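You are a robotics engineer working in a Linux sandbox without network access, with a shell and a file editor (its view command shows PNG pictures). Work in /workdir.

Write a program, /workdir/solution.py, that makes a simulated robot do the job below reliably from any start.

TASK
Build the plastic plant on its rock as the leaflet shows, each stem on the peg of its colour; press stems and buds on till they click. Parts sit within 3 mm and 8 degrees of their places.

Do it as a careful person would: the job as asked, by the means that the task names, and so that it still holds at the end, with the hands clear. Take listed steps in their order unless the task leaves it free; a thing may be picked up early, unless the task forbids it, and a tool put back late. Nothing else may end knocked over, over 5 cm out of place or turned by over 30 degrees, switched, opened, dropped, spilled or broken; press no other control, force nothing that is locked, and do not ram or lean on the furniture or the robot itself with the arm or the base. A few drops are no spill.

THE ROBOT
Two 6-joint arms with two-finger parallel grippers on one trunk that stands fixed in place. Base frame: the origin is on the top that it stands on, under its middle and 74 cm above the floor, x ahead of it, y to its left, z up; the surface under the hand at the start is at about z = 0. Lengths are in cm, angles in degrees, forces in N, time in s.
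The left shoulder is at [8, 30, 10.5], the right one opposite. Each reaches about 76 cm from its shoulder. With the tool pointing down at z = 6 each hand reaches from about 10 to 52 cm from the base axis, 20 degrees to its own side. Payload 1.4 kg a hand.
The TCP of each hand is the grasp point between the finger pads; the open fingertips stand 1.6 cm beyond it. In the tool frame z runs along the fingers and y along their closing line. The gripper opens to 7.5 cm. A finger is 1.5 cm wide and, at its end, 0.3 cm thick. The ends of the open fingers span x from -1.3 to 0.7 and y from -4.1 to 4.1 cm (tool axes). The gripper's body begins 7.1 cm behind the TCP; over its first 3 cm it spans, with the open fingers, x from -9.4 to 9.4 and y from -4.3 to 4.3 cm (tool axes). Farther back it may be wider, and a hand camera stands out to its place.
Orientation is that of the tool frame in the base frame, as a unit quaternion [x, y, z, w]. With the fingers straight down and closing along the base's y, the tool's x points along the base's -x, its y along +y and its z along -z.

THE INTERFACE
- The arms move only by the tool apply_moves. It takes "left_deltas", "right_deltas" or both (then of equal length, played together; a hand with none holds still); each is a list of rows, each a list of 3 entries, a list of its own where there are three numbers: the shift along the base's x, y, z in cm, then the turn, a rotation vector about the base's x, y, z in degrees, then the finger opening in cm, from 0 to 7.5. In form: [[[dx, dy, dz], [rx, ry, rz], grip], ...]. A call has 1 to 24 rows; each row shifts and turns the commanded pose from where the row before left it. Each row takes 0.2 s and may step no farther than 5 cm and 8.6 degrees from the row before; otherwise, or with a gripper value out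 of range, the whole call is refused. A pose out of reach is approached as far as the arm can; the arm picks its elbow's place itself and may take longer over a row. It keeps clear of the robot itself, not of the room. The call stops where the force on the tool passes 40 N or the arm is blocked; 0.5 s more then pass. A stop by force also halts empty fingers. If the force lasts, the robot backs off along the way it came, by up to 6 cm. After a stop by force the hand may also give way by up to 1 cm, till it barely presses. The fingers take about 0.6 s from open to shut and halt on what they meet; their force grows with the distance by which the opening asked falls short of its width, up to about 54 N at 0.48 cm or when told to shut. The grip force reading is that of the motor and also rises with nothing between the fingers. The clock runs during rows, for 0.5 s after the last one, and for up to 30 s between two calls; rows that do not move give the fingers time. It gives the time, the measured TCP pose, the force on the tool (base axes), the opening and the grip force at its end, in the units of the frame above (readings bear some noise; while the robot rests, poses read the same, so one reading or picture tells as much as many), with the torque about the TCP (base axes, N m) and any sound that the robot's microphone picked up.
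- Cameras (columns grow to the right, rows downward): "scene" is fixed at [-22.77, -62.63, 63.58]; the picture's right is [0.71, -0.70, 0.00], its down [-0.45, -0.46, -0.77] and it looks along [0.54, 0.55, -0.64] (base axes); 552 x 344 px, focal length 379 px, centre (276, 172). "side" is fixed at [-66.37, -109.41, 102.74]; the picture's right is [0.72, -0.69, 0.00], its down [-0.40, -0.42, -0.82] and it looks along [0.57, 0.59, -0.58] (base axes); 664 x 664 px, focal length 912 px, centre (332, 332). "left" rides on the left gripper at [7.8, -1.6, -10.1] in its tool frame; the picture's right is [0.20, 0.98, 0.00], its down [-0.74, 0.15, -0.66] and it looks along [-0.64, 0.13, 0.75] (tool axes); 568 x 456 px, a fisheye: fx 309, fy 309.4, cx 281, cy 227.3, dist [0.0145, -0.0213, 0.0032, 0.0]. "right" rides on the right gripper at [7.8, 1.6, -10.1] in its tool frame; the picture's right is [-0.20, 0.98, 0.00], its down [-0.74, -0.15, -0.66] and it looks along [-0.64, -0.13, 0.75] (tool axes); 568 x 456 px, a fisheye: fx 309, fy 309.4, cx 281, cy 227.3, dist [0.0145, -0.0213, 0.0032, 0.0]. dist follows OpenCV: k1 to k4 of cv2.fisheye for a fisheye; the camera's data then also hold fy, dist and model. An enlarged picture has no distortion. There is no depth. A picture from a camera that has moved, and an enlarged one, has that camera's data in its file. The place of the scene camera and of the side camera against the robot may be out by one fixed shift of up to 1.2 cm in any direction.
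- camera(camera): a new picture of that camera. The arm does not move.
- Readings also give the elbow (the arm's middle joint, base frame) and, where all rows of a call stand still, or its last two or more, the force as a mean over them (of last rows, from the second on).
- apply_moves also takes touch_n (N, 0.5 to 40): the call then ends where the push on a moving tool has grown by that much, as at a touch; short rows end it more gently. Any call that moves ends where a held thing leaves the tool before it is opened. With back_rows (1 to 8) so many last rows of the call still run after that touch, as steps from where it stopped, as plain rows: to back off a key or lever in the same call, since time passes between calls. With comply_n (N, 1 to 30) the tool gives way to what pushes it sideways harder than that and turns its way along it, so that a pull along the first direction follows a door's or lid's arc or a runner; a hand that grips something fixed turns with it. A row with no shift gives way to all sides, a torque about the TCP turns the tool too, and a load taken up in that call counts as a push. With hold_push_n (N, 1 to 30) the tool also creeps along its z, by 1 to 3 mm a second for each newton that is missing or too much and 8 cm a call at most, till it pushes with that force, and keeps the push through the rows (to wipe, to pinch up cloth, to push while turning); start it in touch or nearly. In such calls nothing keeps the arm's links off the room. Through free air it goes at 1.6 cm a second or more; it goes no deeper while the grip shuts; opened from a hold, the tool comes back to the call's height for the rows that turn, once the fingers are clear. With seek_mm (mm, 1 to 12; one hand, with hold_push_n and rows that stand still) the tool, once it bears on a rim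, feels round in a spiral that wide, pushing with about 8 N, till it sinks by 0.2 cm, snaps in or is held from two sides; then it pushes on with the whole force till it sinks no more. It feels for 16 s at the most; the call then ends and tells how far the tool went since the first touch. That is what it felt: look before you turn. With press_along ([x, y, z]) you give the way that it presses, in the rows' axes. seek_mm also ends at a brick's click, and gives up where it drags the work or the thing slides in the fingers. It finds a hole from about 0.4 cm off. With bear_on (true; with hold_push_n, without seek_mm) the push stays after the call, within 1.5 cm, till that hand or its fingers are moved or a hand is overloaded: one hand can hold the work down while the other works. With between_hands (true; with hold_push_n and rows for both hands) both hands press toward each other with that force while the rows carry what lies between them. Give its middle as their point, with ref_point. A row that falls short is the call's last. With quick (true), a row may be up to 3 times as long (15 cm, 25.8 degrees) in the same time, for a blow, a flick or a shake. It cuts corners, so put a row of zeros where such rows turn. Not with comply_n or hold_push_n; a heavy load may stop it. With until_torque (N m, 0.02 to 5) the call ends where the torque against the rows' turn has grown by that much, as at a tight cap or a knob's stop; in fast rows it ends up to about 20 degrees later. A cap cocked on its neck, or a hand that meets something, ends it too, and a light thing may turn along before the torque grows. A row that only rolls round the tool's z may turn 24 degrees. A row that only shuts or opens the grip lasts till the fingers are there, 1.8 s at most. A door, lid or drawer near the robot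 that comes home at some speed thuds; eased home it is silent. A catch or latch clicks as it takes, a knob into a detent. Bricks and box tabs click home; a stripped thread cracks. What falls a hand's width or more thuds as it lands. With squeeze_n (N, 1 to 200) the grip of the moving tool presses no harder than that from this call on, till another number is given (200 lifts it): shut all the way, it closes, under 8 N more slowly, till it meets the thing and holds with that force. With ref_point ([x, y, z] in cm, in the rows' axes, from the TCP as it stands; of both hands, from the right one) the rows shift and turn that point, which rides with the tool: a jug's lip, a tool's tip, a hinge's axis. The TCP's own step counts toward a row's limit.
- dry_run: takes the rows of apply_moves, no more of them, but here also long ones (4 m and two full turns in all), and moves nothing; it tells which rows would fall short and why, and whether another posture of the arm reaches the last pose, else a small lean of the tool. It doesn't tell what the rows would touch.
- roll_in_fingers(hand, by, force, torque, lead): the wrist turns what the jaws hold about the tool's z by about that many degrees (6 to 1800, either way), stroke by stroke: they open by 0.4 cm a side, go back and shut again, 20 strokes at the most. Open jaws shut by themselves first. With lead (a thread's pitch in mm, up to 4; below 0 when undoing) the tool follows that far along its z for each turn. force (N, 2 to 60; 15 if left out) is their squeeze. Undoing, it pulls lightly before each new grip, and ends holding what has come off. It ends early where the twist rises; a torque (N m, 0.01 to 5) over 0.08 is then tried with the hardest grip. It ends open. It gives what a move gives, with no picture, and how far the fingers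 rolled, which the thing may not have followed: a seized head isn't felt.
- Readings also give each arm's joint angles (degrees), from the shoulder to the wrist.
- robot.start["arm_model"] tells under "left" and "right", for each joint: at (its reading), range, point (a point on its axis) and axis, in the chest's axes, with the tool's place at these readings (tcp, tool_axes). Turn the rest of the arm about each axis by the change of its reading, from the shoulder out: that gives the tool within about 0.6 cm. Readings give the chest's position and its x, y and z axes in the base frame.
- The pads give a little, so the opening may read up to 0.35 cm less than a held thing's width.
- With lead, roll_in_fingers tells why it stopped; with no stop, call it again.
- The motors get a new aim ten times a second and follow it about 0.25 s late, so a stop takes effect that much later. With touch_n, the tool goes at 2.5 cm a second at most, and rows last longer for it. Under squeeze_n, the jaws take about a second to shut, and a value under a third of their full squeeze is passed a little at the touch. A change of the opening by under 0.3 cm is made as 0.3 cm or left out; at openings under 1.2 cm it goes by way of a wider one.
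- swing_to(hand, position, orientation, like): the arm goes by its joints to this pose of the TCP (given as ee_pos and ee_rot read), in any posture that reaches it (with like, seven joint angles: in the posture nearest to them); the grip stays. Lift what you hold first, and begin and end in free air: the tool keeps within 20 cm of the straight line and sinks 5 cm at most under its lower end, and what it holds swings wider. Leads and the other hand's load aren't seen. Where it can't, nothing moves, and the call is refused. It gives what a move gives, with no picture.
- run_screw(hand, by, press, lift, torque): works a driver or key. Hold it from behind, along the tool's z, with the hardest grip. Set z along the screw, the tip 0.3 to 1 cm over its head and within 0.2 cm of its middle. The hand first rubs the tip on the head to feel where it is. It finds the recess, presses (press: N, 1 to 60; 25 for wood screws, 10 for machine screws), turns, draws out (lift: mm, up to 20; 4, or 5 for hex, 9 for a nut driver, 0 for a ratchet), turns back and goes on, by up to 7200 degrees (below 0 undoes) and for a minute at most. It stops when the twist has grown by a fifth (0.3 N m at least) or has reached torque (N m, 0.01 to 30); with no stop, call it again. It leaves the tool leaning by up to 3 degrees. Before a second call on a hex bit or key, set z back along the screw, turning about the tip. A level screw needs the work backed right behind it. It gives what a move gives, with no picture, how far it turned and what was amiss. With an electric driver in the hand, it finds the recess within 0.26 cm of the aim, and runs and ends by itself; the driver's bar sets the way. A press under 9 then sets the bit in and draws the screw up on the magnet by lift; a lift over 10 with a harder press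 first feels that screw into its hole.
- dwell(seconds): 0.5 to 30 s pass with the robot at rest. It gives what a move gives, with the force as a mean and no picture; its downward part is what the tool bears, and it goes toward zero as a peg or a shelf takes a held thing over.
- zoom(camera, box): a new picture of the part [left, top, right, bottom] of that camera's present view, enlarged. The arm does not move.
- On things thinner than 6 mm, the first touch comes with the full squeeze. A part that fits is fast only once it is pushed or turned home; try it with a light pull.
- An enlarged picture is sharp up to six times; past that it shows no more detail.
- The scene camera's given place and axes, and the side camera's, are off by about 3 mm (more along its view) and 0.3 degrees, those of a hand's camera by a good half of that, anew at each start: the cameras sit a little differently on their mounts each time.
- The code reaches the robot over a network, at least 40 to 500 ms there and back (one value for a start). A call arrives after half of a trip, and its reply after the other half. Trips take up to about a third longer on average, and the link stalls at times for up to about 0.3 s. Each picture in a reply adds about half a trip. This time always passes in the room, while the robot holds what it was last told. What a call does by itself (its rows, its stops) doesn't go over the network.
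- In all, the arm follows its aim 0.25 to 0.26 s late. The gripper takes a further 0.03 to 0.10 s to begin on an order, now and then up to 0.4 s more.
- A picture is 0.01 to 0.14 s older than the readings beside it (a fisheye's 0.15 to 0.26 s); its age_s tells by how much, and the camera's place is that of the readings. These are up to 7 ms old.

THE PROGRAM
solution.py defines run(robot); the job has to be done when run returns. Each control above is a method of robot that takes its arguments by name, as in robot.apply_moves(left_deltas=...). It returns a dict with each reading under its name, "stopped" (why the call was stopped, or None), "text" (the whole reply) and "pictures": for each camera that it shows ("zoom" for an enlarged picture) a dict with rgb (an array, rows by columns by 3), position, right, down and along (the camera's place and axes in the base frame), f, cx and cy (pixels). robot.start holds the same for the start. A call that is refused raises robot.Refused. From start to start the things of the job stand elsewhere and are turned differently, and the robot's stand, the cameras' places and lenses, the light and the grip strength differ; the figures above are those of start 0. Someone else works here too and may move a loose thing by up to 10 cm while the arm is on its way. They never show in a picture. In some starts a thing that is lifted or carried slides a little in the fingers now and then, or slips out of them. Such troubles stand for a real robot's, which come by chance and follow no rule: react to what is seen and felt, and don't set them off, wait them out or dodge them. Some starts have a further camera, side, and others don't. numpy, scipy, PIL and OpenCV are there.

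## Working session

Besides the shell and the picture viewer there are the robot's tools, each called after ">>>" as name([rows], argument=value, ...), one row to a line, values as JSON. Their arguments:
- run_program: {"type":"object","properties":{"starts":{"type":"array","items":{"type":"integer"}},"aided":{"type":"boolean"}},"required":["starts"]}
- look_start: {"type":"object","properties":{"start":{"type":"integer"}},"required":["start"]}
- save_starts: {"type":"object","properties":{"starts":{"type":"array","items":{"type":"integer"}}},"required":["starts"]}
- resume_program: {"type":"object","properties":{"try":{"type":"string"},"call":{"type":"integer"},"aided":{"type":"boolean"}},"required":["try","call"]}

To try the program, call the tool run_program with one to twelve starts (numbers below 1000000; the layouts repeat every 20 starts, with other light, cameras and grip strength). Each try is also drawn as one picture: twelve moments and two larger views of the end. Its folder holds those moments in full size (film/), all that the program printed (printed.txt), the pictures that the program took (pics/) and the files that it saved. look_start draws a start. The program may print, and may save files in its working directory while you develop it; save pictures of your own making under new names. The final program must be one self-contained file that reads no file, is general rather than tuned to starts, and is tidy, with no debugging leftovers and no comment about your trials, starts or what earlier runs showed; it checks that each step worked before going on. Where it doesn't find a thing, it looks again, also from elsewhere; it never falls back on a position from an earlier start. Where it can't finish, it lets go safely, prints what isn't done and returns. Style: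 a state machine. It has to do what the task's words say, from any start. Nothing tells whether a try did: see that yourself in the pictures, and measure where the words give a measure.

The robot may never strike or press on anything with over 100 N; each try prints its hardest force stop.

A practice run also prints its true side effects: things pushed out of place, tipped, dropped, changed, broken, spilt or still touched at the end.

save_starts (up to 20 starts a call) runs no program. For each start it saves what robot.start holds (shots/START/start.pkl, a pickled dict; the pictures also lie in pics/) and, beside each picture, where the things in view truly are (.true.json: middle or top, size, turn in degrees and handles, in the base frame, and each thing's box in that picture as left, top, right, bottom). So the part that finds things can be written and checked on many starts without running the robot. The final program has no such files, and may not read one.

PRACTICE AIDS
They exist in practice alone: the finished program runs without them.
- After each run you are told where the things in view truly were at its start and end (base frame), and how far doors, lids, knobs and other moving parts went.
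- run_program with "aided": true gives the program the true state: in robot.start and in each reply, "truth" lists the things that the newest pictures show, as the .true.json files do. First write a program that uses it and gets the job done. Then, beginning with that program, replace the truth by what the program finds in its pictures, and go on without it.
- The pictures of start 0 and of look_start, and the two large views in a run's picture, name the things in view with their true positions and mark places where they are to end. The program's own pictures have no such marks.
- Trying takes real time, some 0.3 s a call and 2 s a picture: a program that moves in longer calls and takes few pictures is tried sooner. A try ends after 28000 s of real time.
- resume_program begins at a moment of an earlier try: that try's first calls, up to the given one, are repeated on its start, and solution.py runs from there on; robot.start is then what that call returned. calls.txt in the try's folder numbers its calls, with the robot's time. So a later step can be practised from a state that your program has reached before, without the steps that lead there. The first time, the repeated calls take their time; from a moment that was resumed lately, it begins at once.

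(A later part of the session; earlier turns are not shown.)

View /workdir/tmp/m1.png

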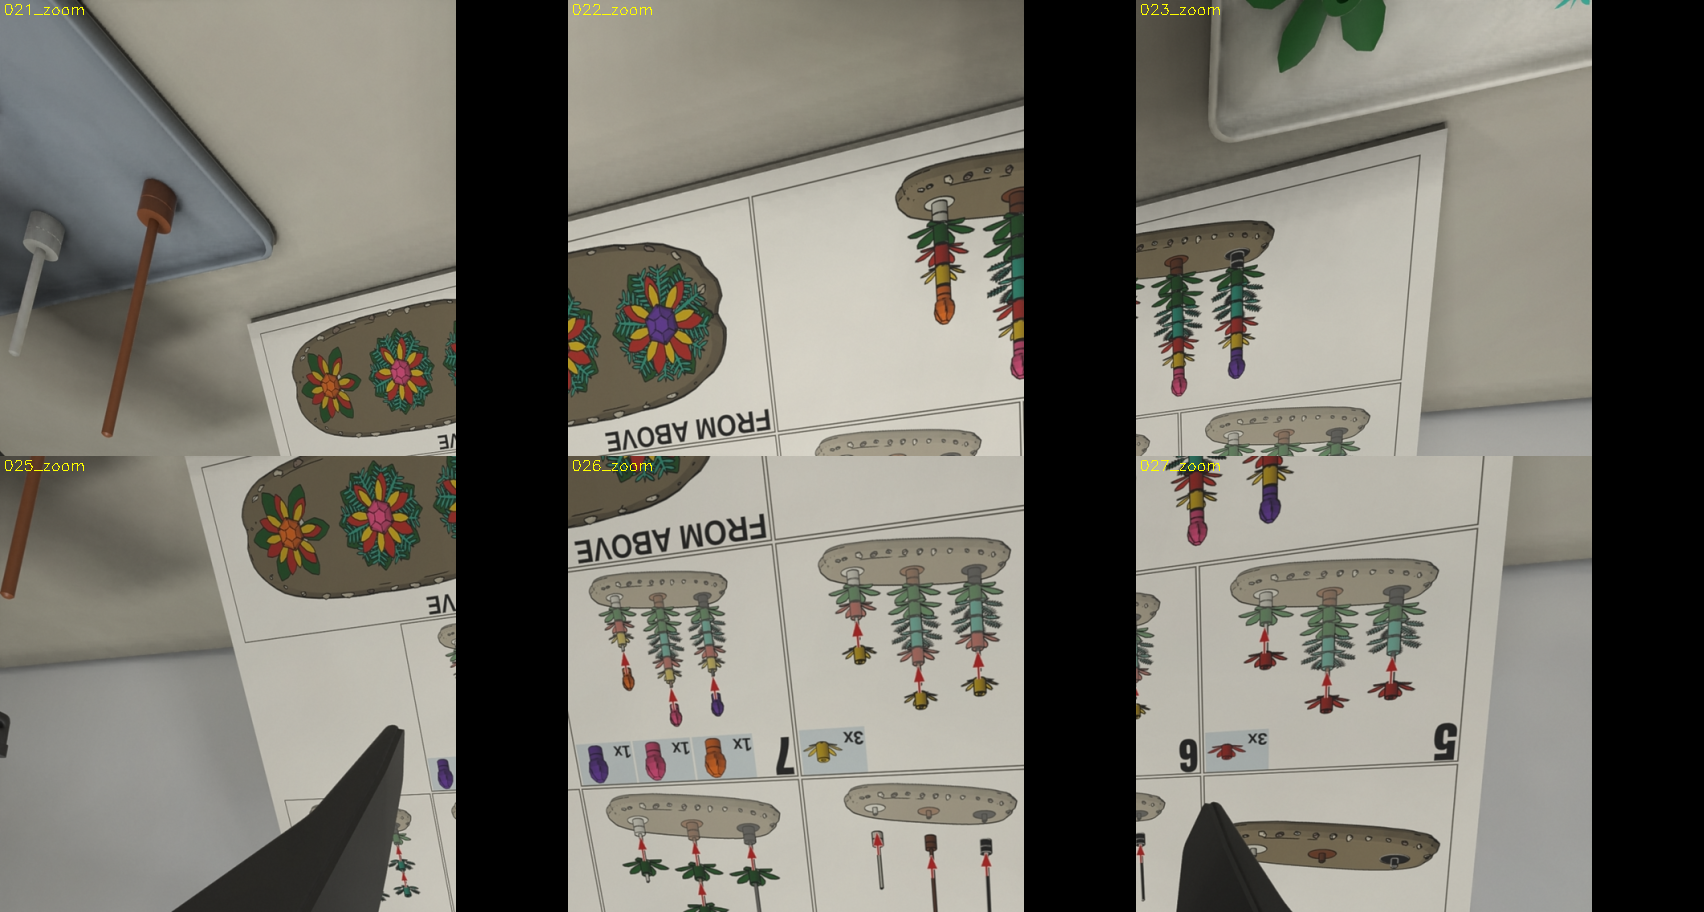

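View /workdir/tmp/m2.png

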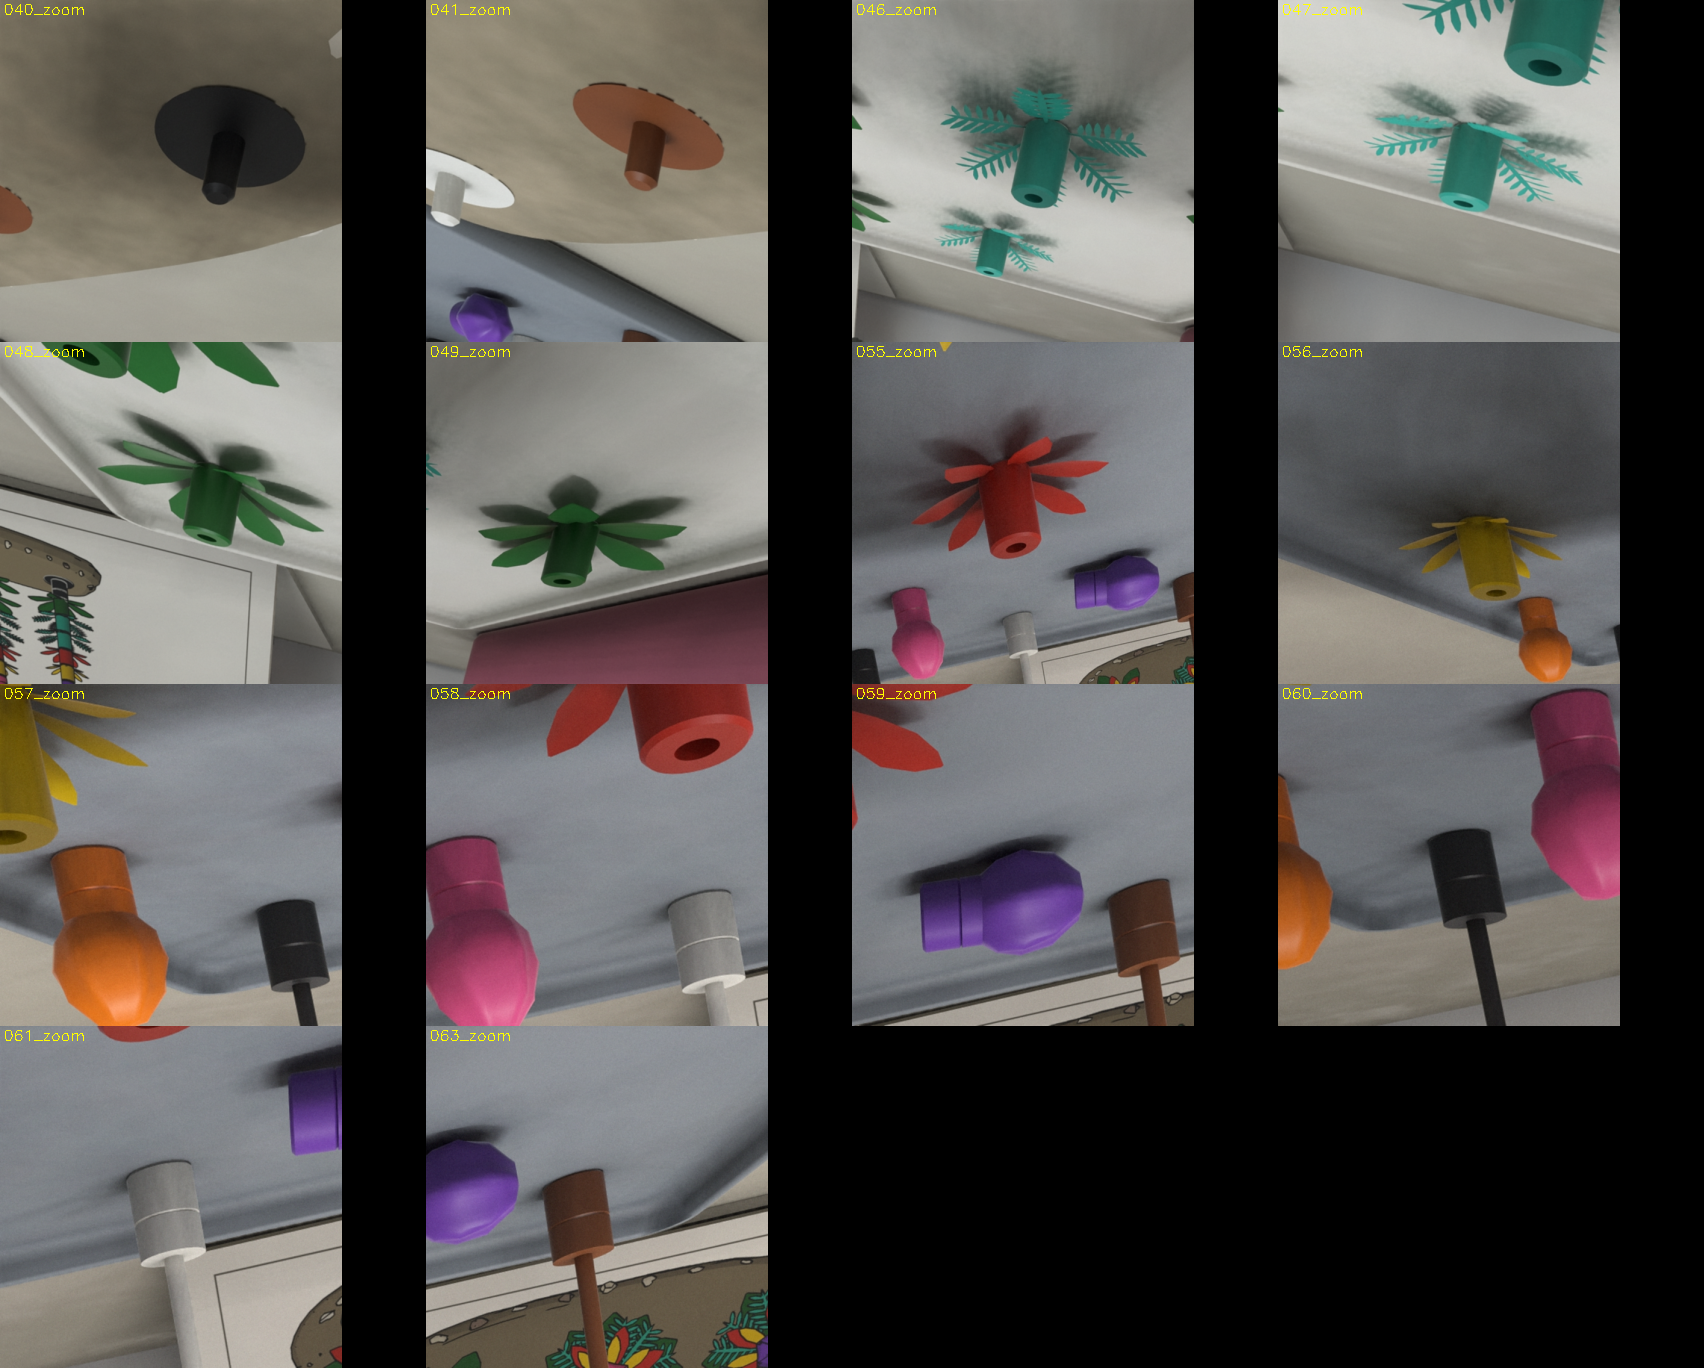

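View /workdir/tmp/m3.png

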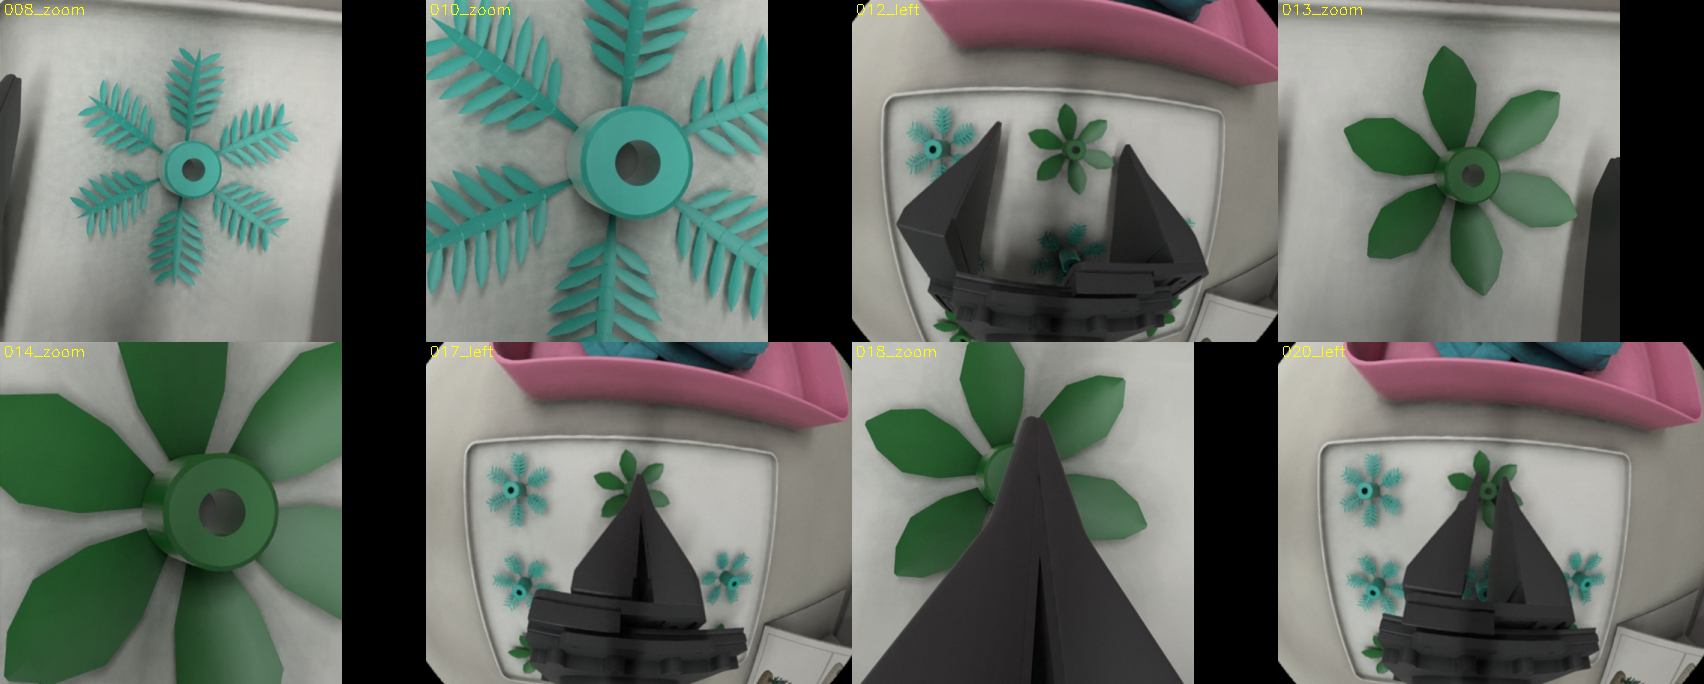

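```bash
cd /workdir; python3 - <<'E'
import pickle,numpy as np
L=pickle.load(open('runs/008_start2/log.pkl','rb'))
for i,e in enumerate(L):
    if 'pic' in e:
        p=e['pic']; print(i,e['h'],e['tag'],e['cam'],p['rgb'].shape,round(p['f']),np.round(p['position'],1),np.round(p['along'],2))
S=pickle.load(open('shots/2/start.pkl','rb'))
print(S.keys()); print({k:(v if k!='rgb' else v.shape) for k,v in S['pictures']['left'].items()})
import json
print(json.load(open('shots/2/pics/000_side.true.json')) if __import__('os').path.exists('shots/2/pics/000_side.true.json') else '')
E
ls runs/008_start2/pics | tr '\n' ' '
```

```text
4 left  left (456, 568, 3) 309 [25.7 34.5 17.5] [ 0.12 -0.06 -0.99]
5 left  zoom (568, 568, 3) 1078 [25.6 34.5 17.5] [ 0.12 -0.06 -0.99]
6 left  zoom (568, 568, 3) 2119 [25.6 34.5 17.5] [ 0.12 -0.06 -0.99]
8 left  left (456, 568, 3) 309 [34.  34.6 16.8] [ 0.11 -0.08 -0.99]
9 left  zoom (568, 568, 3) 1031 [34.  34.6 16.8] [ 0.11 -0.08 -0.99]
10 left  zoom (568, 568, 3) 2119 [34.  34.6 16.8] [ 0.11 -0.08 -0.99]
12 left  left (456, 568, 3) 309 [34.5 34.6 19.1] [ 0.11 -0.08 -0.99]
13 left  zoom (568, 568, 3) 1403 [34.5 34.6 19.1] [ 0.11 -0.08 -0.99]
15 left  left (456, 568, 3) 309 [34.5 34.6 19.2] [ 0.1  -0.08 -0.99]
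16 left  zoom (568, 568, 3) 1417 [34.5 34.6 19.2] [ 0.11 -0.08 -0.99]
17 left  side (664, 664, 3) 912 [ 43.5  80.6 107.8] [-0.13 -0.6  -0.79]
20 left  left (456, 568, 3) 309 [32.2 10.6 19.4] [ 0.   -0.14 -0.99]
21 left  zoom (568, 568, 3) 1892 [32.2 10.6 19.4] [ 0.   -0.14 -0.99]
23 left  left (456, 568, 3) 309 [32.4  4.2 19.6] [-0.01 -0.15 -0.99]
24 left  zoom (568, 568, 3) 1920 [32.4  4.2 19.6] [-0.01 -0.15 -0.99]
29 left  left (456, 568, 3) 309 [23.  17.1  9.4] [ 0.79 -0.61  0.08]
30 left  zoom (568, 568, 3) 1143 [23.  17.1  9.4] [ 0.79 -0.61  0.08]
31 left  zoom (568, 568, 3) 1510 [23.  17.1  9.4] [ 0.79 -0.61  0.08]
34 left  left (456, 568, 3) 309 [22.4 25.1  7.6] [0.99 0.15 0.08]
35 left  zoom (568, 568, 3) 775 [22.4 25.1  7.6] [0.99 0.15 0.08]
36 left  zoom (568, 568, 3) 1419 [22.4 25.1  7.6] [0.99 0.15 0.08]
37 left  zoom (568, 568, 3) 1213 [22.4 25.1  7.6] [0.99 0.15 0.08]
38 left  zoom (568, 568, 3) 717 [22.4 25.1  7.6] [0.99 0.15 0.08]
42 right  right (456, 568, 3) 309 [ 20.1 -23.5   7.8] [ 0.99 -0.12  0.09]
43 right  zoom (568, 568, 3) 860 [ 20.1 -23.5   7.8] [ 0.99 -0.12  0.09]
44 right  zoom (568, 568, 3) 850 [ 20.1 -23.5   7.8] [ 0.99 -0.12  0.09]
45 right  zoom (568, 568, 3) 1829 [ 20.1 -23.5   7.8] [ 0.99 -0.12  0.09]
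46 right  zoom (568, 568, 3) 1909 [ 20.1 -23.5   7.8] [ 0.99 -0.12  0.09]
47 right  zoom (568, 568, 3) 1649 [ 20.1 -23.5   7.8] [ 0.99 -0.12  0.09]
48 right  zoom (568, 568, 3) 1974 [ 20.1 -23.5   7.8] [ 0.99 -0.12  0.09]
49 right  zoom (568, 568, 3) 1959 [ 20.1 -23.5   7.8] [ 0.99 -0.12  0.09]
50 right  zoom (568, 568, 3) 1634 [ 20.1 -23.5   7.8] [ 0.99 -0.12  0.09]
51 right  zoom (568, 568, 3) 2119 [ 20.1 -23.5   7.8] [ 0.99 -0.12  0.09]
52 right  zoom (568, 568, 3) 1821 [ 20.1 -23.5   7.8] [ 0.99 -0.12  0.09]
56 right  right (456, 568, 3) 309 [ 25.6 -16.   17.3] [ 0.03  0.16 -0.99]
57 right  zoom (568, 568, 3) 1234 [ 25.6 -16.   17.3] [ 0.03  0.16 -0.99]
59 right  right (456, 568, 3) 309 [ 25.5 -23.   17. ] [ 0.07  0.12 -0.99]
60 right  zoom (568, 568, 3) 1192 [ 25.4 -23.1  17. ] [ 0.07  0.12 -0.99]
62 right  right (456, 568, 3) 309 [ 38.  -25.2  18.2] [ 0.1   0.13 -0.99]
63 right  zoom (568, 568, 3) 2119 [ 38.  -25.2  18.2] [ 0.1   0.13 -0.99]
dict_keys(['stopped', 'text', 't', 'left_ee_pos', 'left_ee_rot', 'left_force', 'left_moment', 'left_gripper_width', 'left_grip_force', 'left_joint angles', 'left_elbow', 'right_ee_pos', 'right_ee_rot', 'right_force', 'right_moment', 'right_gripper_width', 'right_grip_force', 'right_joint angles', 'right_elbow', 'chest position', 'chest axes', 'pictures', 'arm_model'])
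{'position': array([32.18, 27.79, 21.41]), 'right': array([-0.2074,  0.9782, -0.0139]), 'down': array([0.7429, 0.1667, 0.6483]), 'along': array([ 0.6365,  0.1241, -0.7612]), 'f': 309.0, 'cx': 281.0, 'cy': 227.3, 'fy': 309.4, 'dist': array([ 0.0145, -0.0213,  0.0032,  0.    ]), 'model': 'fisheye', 'age_s': 0.185, 'rgb': (456, 568, 3)}
{'time_s': 0.0, 'things': [{'name': 'cast rock base', 'centre': [33.0, 2.0, 1.4], 'size': [21.3, 8.8, 2.8], 'yaw': -90.0, 'tilt': 0, 'foot_top_z': [0.0, 2.8], 'box': [250, 294, 322, 415]}, {'name': 'broad green leaf ring', 'centre': [45.0, 18.8, 1.3], 'size': [6.2, 5.4, 1.8], 'yaw': 90.0, 'tilt': 0, 'foot_top_z': [0.4, 2.2]}, {'name': 'feathery teal leaf ring', 'centre': [45.0, 26.7, 1.3], 'size': [5.8, 5.4, 1.8], 'yaw': 113.0, 'tilt': 0, 'foot_top_z': [0.4, 2.2], 'box': [215, 502, 245, 539]}, {'name': 'feathery teal leaf ring', 'centre': [36.0, 26.7, 1.3], 'size': [5.8, 5.4, 1.8], 'yaw': 136.0, 'tilt': 0, 'foot_top_z': [0.4, 2.2], 'box': [281, 485, 320, 525]}, {'name': 'red leaf ring', 'centre': [33.7, -22.7, 1.3], 'size': [4.8, 4.9, 1.8], 'yaw': 159.0, 'tilt': 0, 'foot_top_z': [0.4, 2.2], 'box': [236, 219, 266, 241]}, {'name': 'small yellow leaf ring', 'centre': [33.8, -30.7, 1.3], 'size': [4.2, 4.2, 1.8], 'yaw': -178.0, 'tilt': 0, 'foot_top_z': [0.4, 2.2], 'box': [231, 188, 255, 205]}, {'name': 'broad green leaf ring', 'centre': [36.0, 34.6, 1.3], 'size': [6.2, 5.4, 1.8], 'yaw': 101.0, 'tilt': 0, 'foot_top_z': [0.4, 2.2], 'box': [287, 540, 337, 584]}, {'name': 'broad green leaf ring', 'centre': [36.0, 18.8, 1.3], 'size': [6.2, 5.4, 1.8], 'yaw': 124.0, 'tilt': 0, 'foot_top_z': [0.4, 2.2], 'box': [270, 433, 310, 472]}, {'name': 'feathery teal leaf ring', 'centre': [27.0, 34.6, 1.3], 'size': [5.8, 5.4, 1.8], 'yaw': 147.0, 'tilt': 0, 'foot_top_z':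 [0.4, 2.2], 'box': [360, 525, 405, 568]}, {'name': 'feathery teal leaf ring', 'centre': [27.0, 26.7, 1.3], 'size': [5.8, 5.4, 1.8], 'yaw': 170.0, 'tilt': 0, 'foot_top_z': [0.4, 2.2], 'box': [345, 472, 389, 510]}, {'name': 'red leaf ring', 'centre': [15.5, -33.1, 0.9], 'size': [4.8, 4.9, 1.8], 'yaw': -100.0, 'tilt': 0, 'foot_top_z': [0.0, 1.8], 'box': [333, 163, 361, 182]}, {'name': 'small yellow leaf ring', 'centre': [33.8, -14.7, 1.3], 'size': [4.2, 4.2, 1.8], 'yaw': -144.0, 'tilt': 0, 'foot_top_z': [0.4, 2.2], 'box': [246, 257, 273, 276]}, {'name': 'broad green leaf ring', 'centre': [27.0, 18.8, 1.3], 'size': [6.2, 5.4, 1.8], 'yaw': 112.0, 'tilt': 0, 'foot_top_z': [0.4, 2.2], 'box': [330, 422, 376, 458]}, {'name': 'red leaf ring', 'centre': [26.6, -14.6, 1.3], 'size': [4.8, 4.9, 1.8], 'yaw': 135.0, 'tilt': 0, 'foot_top_z': [0.4, 2.2], 'box': [289, 248, 319, 271]}, {'name': 'small yellow leaf ring', 'centre': [26.7, -22.7, 1.3], 'size': [4.2, 4.2, 1.8], 'yaw': 158.0, 'tilt': 0, 'foot_top_z': [0.4, 2.2], 'box': [282, 214, 306, 232]}, {'name': 'black plant stem', 'centre': [46.0, -30.7, 6.3], 'size': [1.4, 1.4, 11.7], 'yaw': -90.0, 'tilt': 0, 'foot_top_z': [0.4, 12.1], 'box': [160, 167, 175, 214]}]}
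000_left.json 000_left.png 000_right.json 000_right.png 000_scene.json 000_scene.png 000_side.json 000_side.png 007_left.json 007_left.png 008_zoom.json 008_zoom.png 010_zoom.json 010_zoom.png 012_left.json 012_left.png 013_zoom.json 013_zoom.png 014_zoom.json 014_zoom.png 017_left.json 017_left.png 018_zoom.json 018_zoom.png 020_left.json 020_left.png 021_zoom.json 021_zoom.png 022_side.json 022_side.png 026_left.json 026_left.png 027_zoom.json 027_zoom.png 030_left.json 030_left.png 031_zoom.json 031_zoom.png 039_left.json 039_left.png 040_zoom.json 040_zoom.png 041_zoom.json 041_zoom.png 045_left.json 045_left.png 046_zoom.json 046_zoom.png 047_zoom.json 047_zoom.png 048_zoom.json 048_zoom.png 049_zoom.json 049_zoom.png 054_right.json 054_right.png 055_zoom.json 055_zoom.png 056_zoom.json 056_zoom.png 057_zoom.json 057_zoom.png 058_zoom.json 058_zoom.png 059_zoom.json 059_zoom.png 060_zoom.json 060_zoom.png 061_zoom.json 061_zoom.png 063_zoom.json 063_zoom.png 064_zoom.json 064_zoom.png 065_zoom.json 065_zoom.png 071_right.json 071_right.png 072_zoom.json 072_zoom.png 075_right.json 075_right.png 076_zoom.json 076_zoom.png 078_right.json 078_right.png 079_zoom.json 079_zoom.png 
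```

```bash
cd /workdir; cat > dev/v0.py <<'E'
import numpy as np, cv2, pickle
from scipy.spatial.transform import Rotation as Rot
np.set_printoptions(precision=3,suppress=True,linewidth=200)
def rz(a): c,s=np.cos(np.radians(a)),np.sin(np.radians(a)); return np.array([[c,-s,0],[s,c,0],[0,0,1]])
class View:
    def __init__(s,p):
        s.rgb=p['rgb']; s.pos=np.array(p['position'],float); s.R=np.array([p['right'],p['down'],p['along']],float)
        s.f=np.array([p['f'],p.get('fy',p['f'])],float); s.c=np.array([p['cx'],p['cy']],float); s.k=p['dist'] if p.get('model')=='fisheye' else None
    def project(s,X):
        d=(np.asarray(X,float)-s.pos)@s.R.T
        if s.k is None: return s.c+s.f*d[...,:2]/d[...,2:]
        r=np.linalg.norm(d[...,:2],axis=-1,keepdims=True)+1e-9; t=np.arctan2(r,d[...,2:]); k=s.k
        return s.c+s.f*d[...,:2]/r*t*(1+k[0]*t**2+k[1]*t**4+k[2]*t**6)
    def ray(s,u):
        m=(np.asarray(u,float)-s.c)/s.f
        if s.k is None: d=np.concatenate([m,np.ones_like(m[...,:1])],-1)
        else:
            r=np.linalg.norm(m,axis=-1,keepdims=True)+1e-9; t=r; k=s.k
            for _ in range(6): t=r/(1+k[0]*t**2+k[1]*t**4+k[2]*t**6)
            d=np.concatenate([m/r*np.sin(t),np.cos(t)],-1)
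        d=d@s.R; return d/np.linalg.norm(d,axis=-1,keepdims=True)
HUE=dict(green=125,teal=170,red=2,yellow=48,purple=265,pink=333,orange=24,brown=17)
def member(rgb,col,s0=.25,s1=.45,dh=20):
    hsv=cv2.cvtColor(cv2.GaussianBlur(rgb.astype(np.float32)/255,(0,0),.8),cv2.COLOR_RGB2HSV)
    d=np.abs((hsv[...,0]-HUE[col]+180)%360-180)
    return np.clip((hsv[...,1]-s0)/(s1-s0),0,1)*np.clip((dh-d)/5,0,1)
def lathe(prof,n=20,ph=0):
    a=(np.arange(n)+ph)*2*np.pi/n
    return np.concatenate([np.stack([r*np.cos(a),r*np.sin(a),np.full(n,z)],1) for r,z in prof])
def render(v,pieces,p,R,scale=1,ss=2):
    H,W=v.rgb.shape[:2]; k=scale*ss; im=np.zeros((int(H*scale)*ss,int(W*scale)*ss),np.uint8)
    U=np.round(((v.project(np.concatenate(pieces)@R.T+p)+.5)*k-.5)*16).astype(np.int32); i=0
    for P in pieces:
        cv2.fillConvexPoly(im,cv2.convexHull(U[i:i+len(P)]),255,8,4); i+=len(P)
    return cv2.resize(im,None,fx=1/ss,fy=1/ss,interpolation=cv2.INTER_AREA).astype(np.float32)/255
def overlay(v,m,col=(255,0,255)):
    im=v.rgb.copy(); m=cv2.resize(m,im.shape[1::-1])
    cs,_=cv2.findContours((m>.5).astype(np.uint8),cv2.RETR_LIST,cv2.CHAIN_APPROX_NONE); cv2.drawContours(im,cs,-1,col,1); return im
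def save(ims,cols,fn='/workdir/tmp/m.png',size=568):
    o=[]
    for im in ims:
        if im.ndim==2: im=np.dstack([(np.clip(im,0,1)*255).astype(np.uint8)]*3)
        s=size/max(im.shape[:2]); im=cv2.resize(im,None,fx=s,fy=s,interpolation=cv2.INTER_AREA); t=np.zeros((size,size,3),np.uint8); t[:im.shape[0],:im.shape[1]]=im[:size,:size]; o.append(t)
    while len(o)%cols: o.append(o[0]*0)
    cv2.imwrite(fn,np.vstack([np.hstack(o[i:i+cols]) for i in range(0,len(o),cols)])[...,::-1])
E
cat > dev/f1.py <<'E'
import sys; sys.path.insert(0,'dev')
from v0 import *
L=pickle.load(open('runs/008_start2/log.pkl','rb'))
def leafring(q,n):
    r,z0,sl,r0,r1,r2,r3,r4,w0,w1,w2,w3,w4,ch=q
    P=[lathe([(r-ch,0),(r,ch),(r,1.8-ch),(r-ch,1.8)])]
    rr=np.array([r0,r1,r2,r3,r4]); w=np.array([w0,w1,w2,w3,w4])
    leaf=np.array([[a,s*b,z0+sl*a+t] for a,b in zip(rr,w) for s in(1,-1) for t in (-.01,.01)])
    return P+[leaf@rz(360/n*i).T for i in range(n)]
sets=dict(green=(6,3.1,.55,[(9,(36,34.6),101),(10,(36,34.6),101),(37,(36,18.8),124),(38,(36,34.6),101)]),
 red=(7,2.5,.35,[(57,(26.6,-14.6),135),(43,(33.7,-22.7),159)]),
 yellow=(8,2.1,.27,[(60,(26.7,-22.7),158),(44,(33.8,-30.7),-178)]))
def fit(fun,x,steps,views,obs,sig,it,free):
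    x=x.copy()
    def res(x,sub=None): return [(cv2.GaussianBlur(m,(0,0),sig)[::2,::2].ravel() if m is not None else None) for m in fun(x,sub)]
    O=np.concatenate([cv2.GaussianBlur(o,(0,0),sig)[::2,::2].ravel() for o in obs])
    for _ in range(it):
        r=np.concatenate(res(x))-O; J=[]
        for i in free:
            d=np.zeros(len(x)); d[i]=steps[i]*max(1,sig/3); J.append((np.concatenate(res(x+d))-np.concatenate(res(x-d)))/2/d[i])
        J=np.array(J).T; A=J.T@J; x[free]-=np.linalg.solve(A+np.diag(1e-3*np.diag(A)+.05/steps[free]**2),J.T@r)
    return x,np.sqrt(np.mean(r**2))
if __name__=='__main__':
  ims=[]
  for col,(n,Lf,W,vs) in sets.items():
    V=[View(L[i]['pic']) for i,_,_ in vs]; O=[member(v.rgb,col,*((.12,.25) if col=='green' else (.45,.65))) for v in V]
    q=np.array([.63,-.05,.3,.55,.55+.3*(Lf-.55),.55+.55*(Lf-.55),.55+.82*(Lf-.55),Lf,.1,.85*W,W,.62*W,.04,.06])
    x=[q]
    for v,o,(i,c,yaw) in zip(V,O,vs):
        p=np.array([*c,.4]); best=None
        # coarse translation and yaw
        for dy in np.arange(-180/n,180/n,5):
            m=render(v,leafring(q,n),p,rz(yaw+dy),.25); oo=cv2.resize(o,m.shape[::-1],interpolation=cv2.INTER_AREA)
            cc=cv2.matchTemplate(cv2.copyMakeBorder(oo,60,60,60,60,0),m,cv2.TM_CCORR); _,s,_,u=cv2.minMaxLoc(cc)
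            if best is None or s>best[0]: best=(s,dy,(np.array(u)-60)*4)
        p=v.pos+v.ray(v.project(p)+best[2])*np.linalg.norm(p-v.pos); x.append([*p,0,0,yaw+best[1]])
    x=np.concatenate(x); steps=np.r_[[.015]*2,.008,[.03]*5,[.015]*6,[.02,.02,.02,.5,.5,.5]*len(V)]
    def fun(x,sub):
        P=leafring(x[:14],n)
        return [render(v,P,x[14+6*i:17+6*i],Rot.from_euler('ZYX',x[17+6*i:20+6*i][::-1],degrees=True).as_matrix() if 0 else Rot.from_rotvec([*x[17+6*i:19+6*i],0],degrees=True).as_matrix()@rz(x[19+6*i])) for i,v in enumerate(V)]
    for sig in (12,6): x,e=fit(fun,x,steps,V,O,sig,4,np.arange(14,len(x)))
    for sig in (5,2.5,1.5): x,e=fit(fun,x,steps,V,O,sig,5,np.r_[0:3,4:len(x)])
    print(col,e,x[:14]); print(x[14:].reshape(-1,6), [a[1:] for a in vs])
    ims+=[overlay(v,m) for v,m in zip(V,fun(x,None))]
  save(ims,4,size=480)
E
time python3 dev/f1.py
```

```text
green 0.18322515 [ 0.669 -0.059  0.213  0.55   1.352  2.094  2.721  3.068  0.181  0.542  0.672  0.408  0.063  0.449]
[[ 36.318  34.694   1.209   2.449   3.297  98.359]
 [ 36.303  34.689   1.294   2.505   3.935  98.373]
 [ 37.424  21.382   1.628  25.403   0.362 137.929]
 [ 36.045  35.26    0.558   2.818   0.92  100.12 ]] [((36, 34.6), 101), ((36, 34.6), 101), ((36, 18.8), 124), ((36, 34.6), 101)]
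red 0.10220936 [0.622 0.027 0.312 0.55  1.178 1.749 2.196 2.457 0.101 0.327 0.408 0.251 0.033 0.05 ]
[[ 26.624 -14.216   0.082   3.888   0.506 136.111]
 [ 34.068 -22.877   0.382  -0.73    0.265 159.602]] [((26.6, -14.6), 135), ((33.7, -22.7), 159)]
yellow 0.054488353 [ 0.657 -0.12   0.422  0.55   1.054  1.547  1.91   2.107  0.061  0.211  0.272  0.156  0.02  -0.018]
[[  26.754  -22.559   -0.165    0.068    1.112  158.558]
 [  34.882  -31.294    0.131   -0.658    0.428 -177.864]] [((26.7, -22.7), 158), ((33.8, -30.7), -178)]
real	0m24.660s
user	0m31.417s
sys	0m1.964s
```

View /workdir/tmp/m.png

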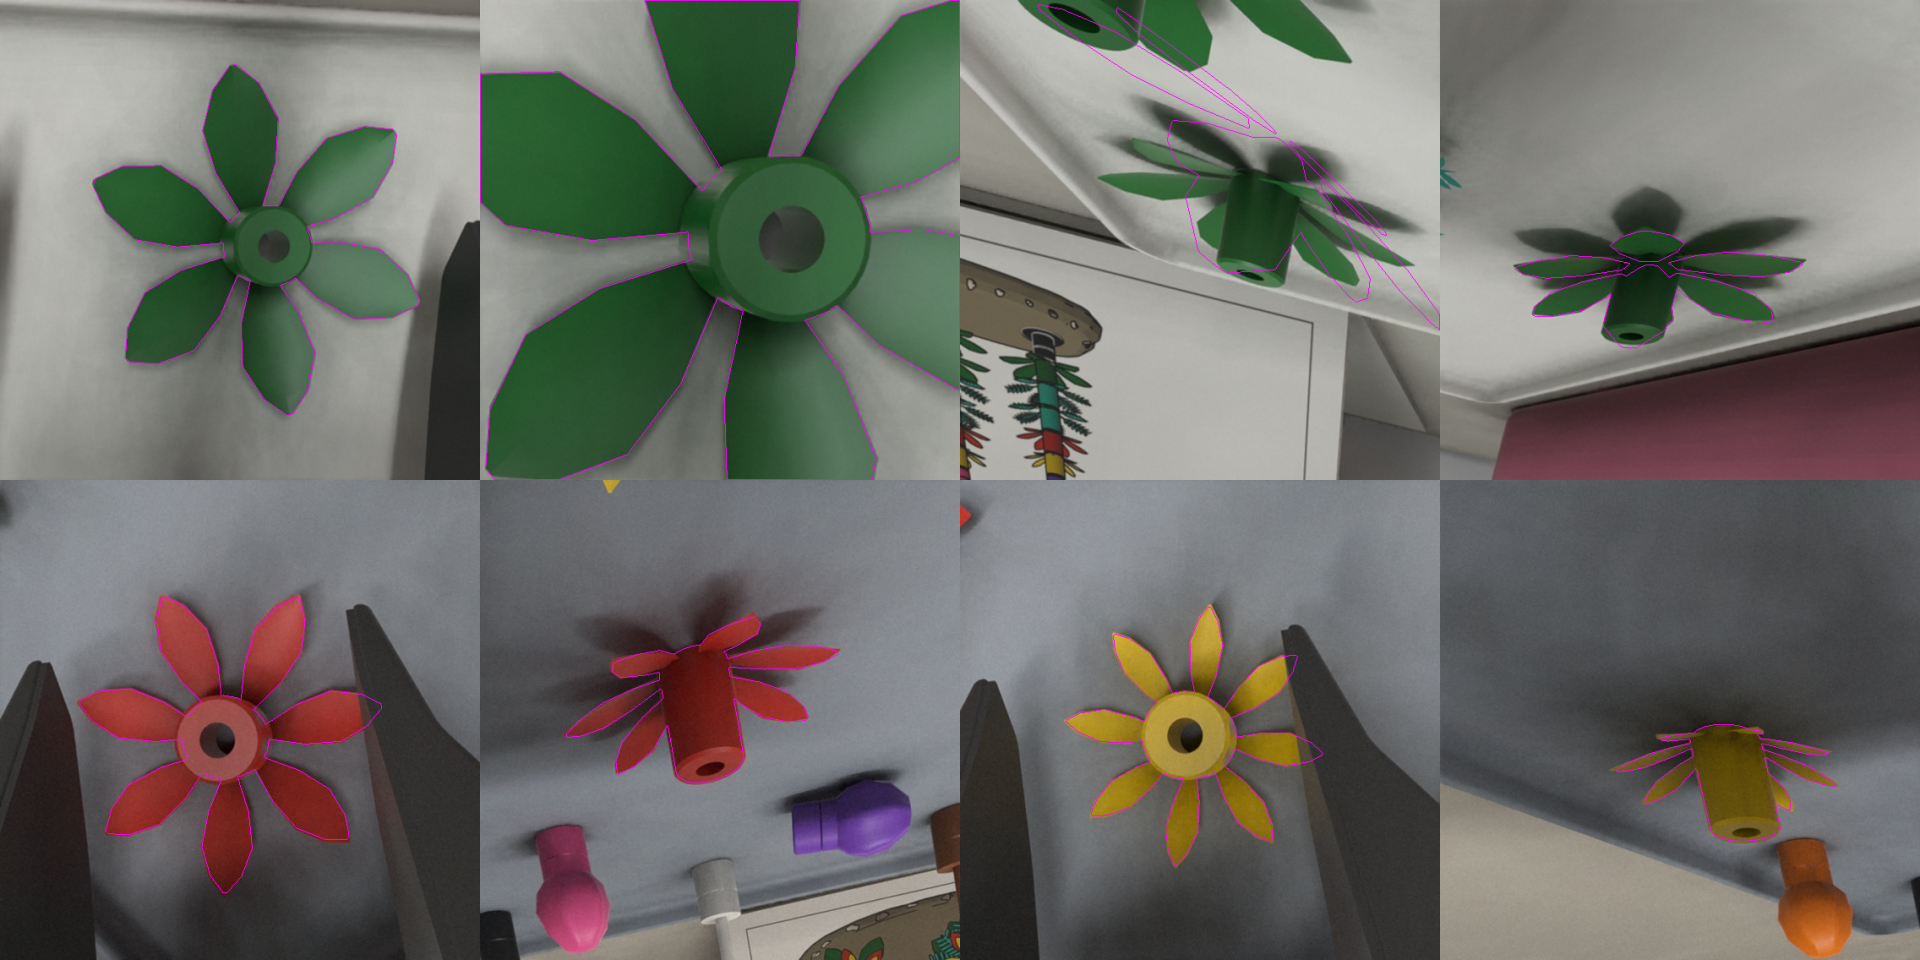

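```bash
cd /workdir; cat > dev/f2.py <<'E'
import sys; sys.path.insert(0,'dev')
from f1 import *
def frond(q,n=6):
    r,z0,sl,rt,wr,wt,a0,da,l0,dl,ang,w,up,ch=q
    P=[lathe([(r-ch,0),(r,ch),(r,1.8-ch),(r-ch,1.8)])]
    Z=lambda a:z0+sl*a
    F=[np.array([[a,s*b,Z(a)+t*b] for a,b in((.55,wr),(rt-.15,wt),(rt,.01)) for s,t in((1,0),(-1,0),(0,.6),(0,-.6))])]
    for k in range(6):
        for s in(1,-1):
            a=a0+da*k; l=l0+dl*k; d=np.array([np.cos(ang),s*np.sin(ang)]); e=np.array([-d[1],d[0]])
            pts=[np.array([a,0])+d*l*t+e*w*b for t,b in((0,.3),(0,-.3),(.35,1),(.35,-1),(.7,.85),(.7,-.85),(1,0))]
            F.append(np.array([[x,y,Z(x)+up*abs(y)+t] for x,y in pts for t in(-.012,.012)]))
    return P+[f@rz(60*i).T for i in range(n) for f in F]
def run(name,model,q,qs,vs,masks,n,free,sigs=(5,2.5,1.5)):
    V=[View(L[i]['pic']) for i,_,_ in vs]; O=[m(v.rgb) for m,v in zip(masks,V)]; x=[q]; k=len(q)
    for v,o,(i,c,yaw) in zip(V,O,vs):
        p=np.array([*c,.4])[:3]; best=None
        for dy in np.arange(-10,11,2.5):
            m=render(v,model(q),p,rz(yaw+dy),.25); oo=cv2.resize(o,m.shape[::-1],interpolation=cv2.INTER_AREA)
            cc=cv2.matchTemplate(cv2.copyMakeBorder(oo,25,25,25,25,0),m,cv2.TM_CCORR); _,s,_,u=cv2.minMaxLoc(cc)
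            if best is None or s>best[0]: best=(s,dy,(np.array(u)-25)*4)
        p=v.pos+v.ray(v.project(p)+best[2])*np.linalg.norm(p-v.pos); x.append([*p,0,0,yaw+best[1]])
        o*=cv2.dilate(render(v,model(q),p,rz(yaw+best[1])),np.ones((41,41)))>0
    x=np.concatenate(x); steps=np.r_[qs,[.02,.02,.02,.5,.5,.5]*len(V)]
    def fun(x,sub):
        P=model(x[:k])
        return [render(v,P,x[k+6*i:k+3+6*i],Rot.from_rotvec([*x[k+3+6*i:k+5+6*i],0],degrees=True).as_matrix()@rz(x[k+5+6*i])) for i,v in enumerate(V)]
    for sig in (8,4): x,e=fit(fun,x,steps,V,O,sig,3,np.arange(k,len(x)))
    for sig in sigs: x,e=fit(fun,x,steps,V,O,sig,4,np.r_[free,k:len(x)])
    print(name,e,x[:k]); print(x[k:].reshape(-1,6), [a[1:] for a in vs])
    return [overlay(v,m) for v,m in zip(V,fun(x,None))]
if __name__=='__main__':
    ims=[]
    M=lambda c,a,b:(lambda rgb:member(rgb,c,a,b))
    def G(rgb): return member(rgb,'green',.4,.55)
    ims+=run('green',lambda q:leafring(q,6),np.array([.63,0,.22,.55,1.35,2.09,2.72,3.07,.18,.54,.67,.41,.06,.05]),np.r_[[.015]*2,.008,[.03]*5,[.015]*6],sets['green'][3],[M('green',.12,.25)]*2+[G]*2,6,np.r_[0:3,4:13])
    ims+=run('teal',frond,np.array([.63,0,.22,2.9,.06,.04,1.0,.28,.75,-.03,.9,.07,0,.05]),np.r_[.015,.015,.008,.03,.01,.01,.02,.005,.02,.005,.02,.008,.02,.01],[(5,(27,34.6),147),(6,(27,34.6),147),(35,(27,26.7),170),(36,(36,26.7),136)],[M('teal',.15,.35)]*2+[M('teal',.4,.55)]*2,6,np.r_[0:13],(2.5,1.5))
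    save(ims,4,size=480)
E
time python3 dev/f2.py
```

```text
green 0.09434198 [0.63  0.005 0.248 0.55  1.346 2.089 2.718 3.062 0.183 0.54  0.671 0.409 0.037 0.05 ]
[[ 36.313  34.698   1.081   2.181   2.685  98.335]
 [ 36.308  34.69    1.158   1.977   2.438  98.328]
 [ 36.867  18.921  -1.026   4.845  -1.835 125.376]
 [ 37.94   36.706  -0.541   2.189   0.717  98.099]] [((36, 34.6), 101), ((36, 34.6), 101), ((36, 18.8), 124), ((36, 34.6), 101)]
teal 0.13718393 [ 0.627 -0.259  0.296  2.688  0.06   0.131  1.058  0.274  0.732  0.008  1.095  0.093 -0.046  0.05 ]
[[ 27.236  34.803   1.554   2.01    1.913 144.27 ]
 [ 27.246  34.801   1.475   1.878   1.822 144.262]
 [ 26.943  26.053   0.253   0.      0.    160.   ]
 [ 36.278  27.31   -0.173   0.831  -3.414 132.645]] [((27, 34.6), 147), ((27, 34.6), 147), ((27, 26.7), 170), ((36, 26.7), 136)]
real	0m18.035s
user	0m21.000s
sys	0m2.234s
```

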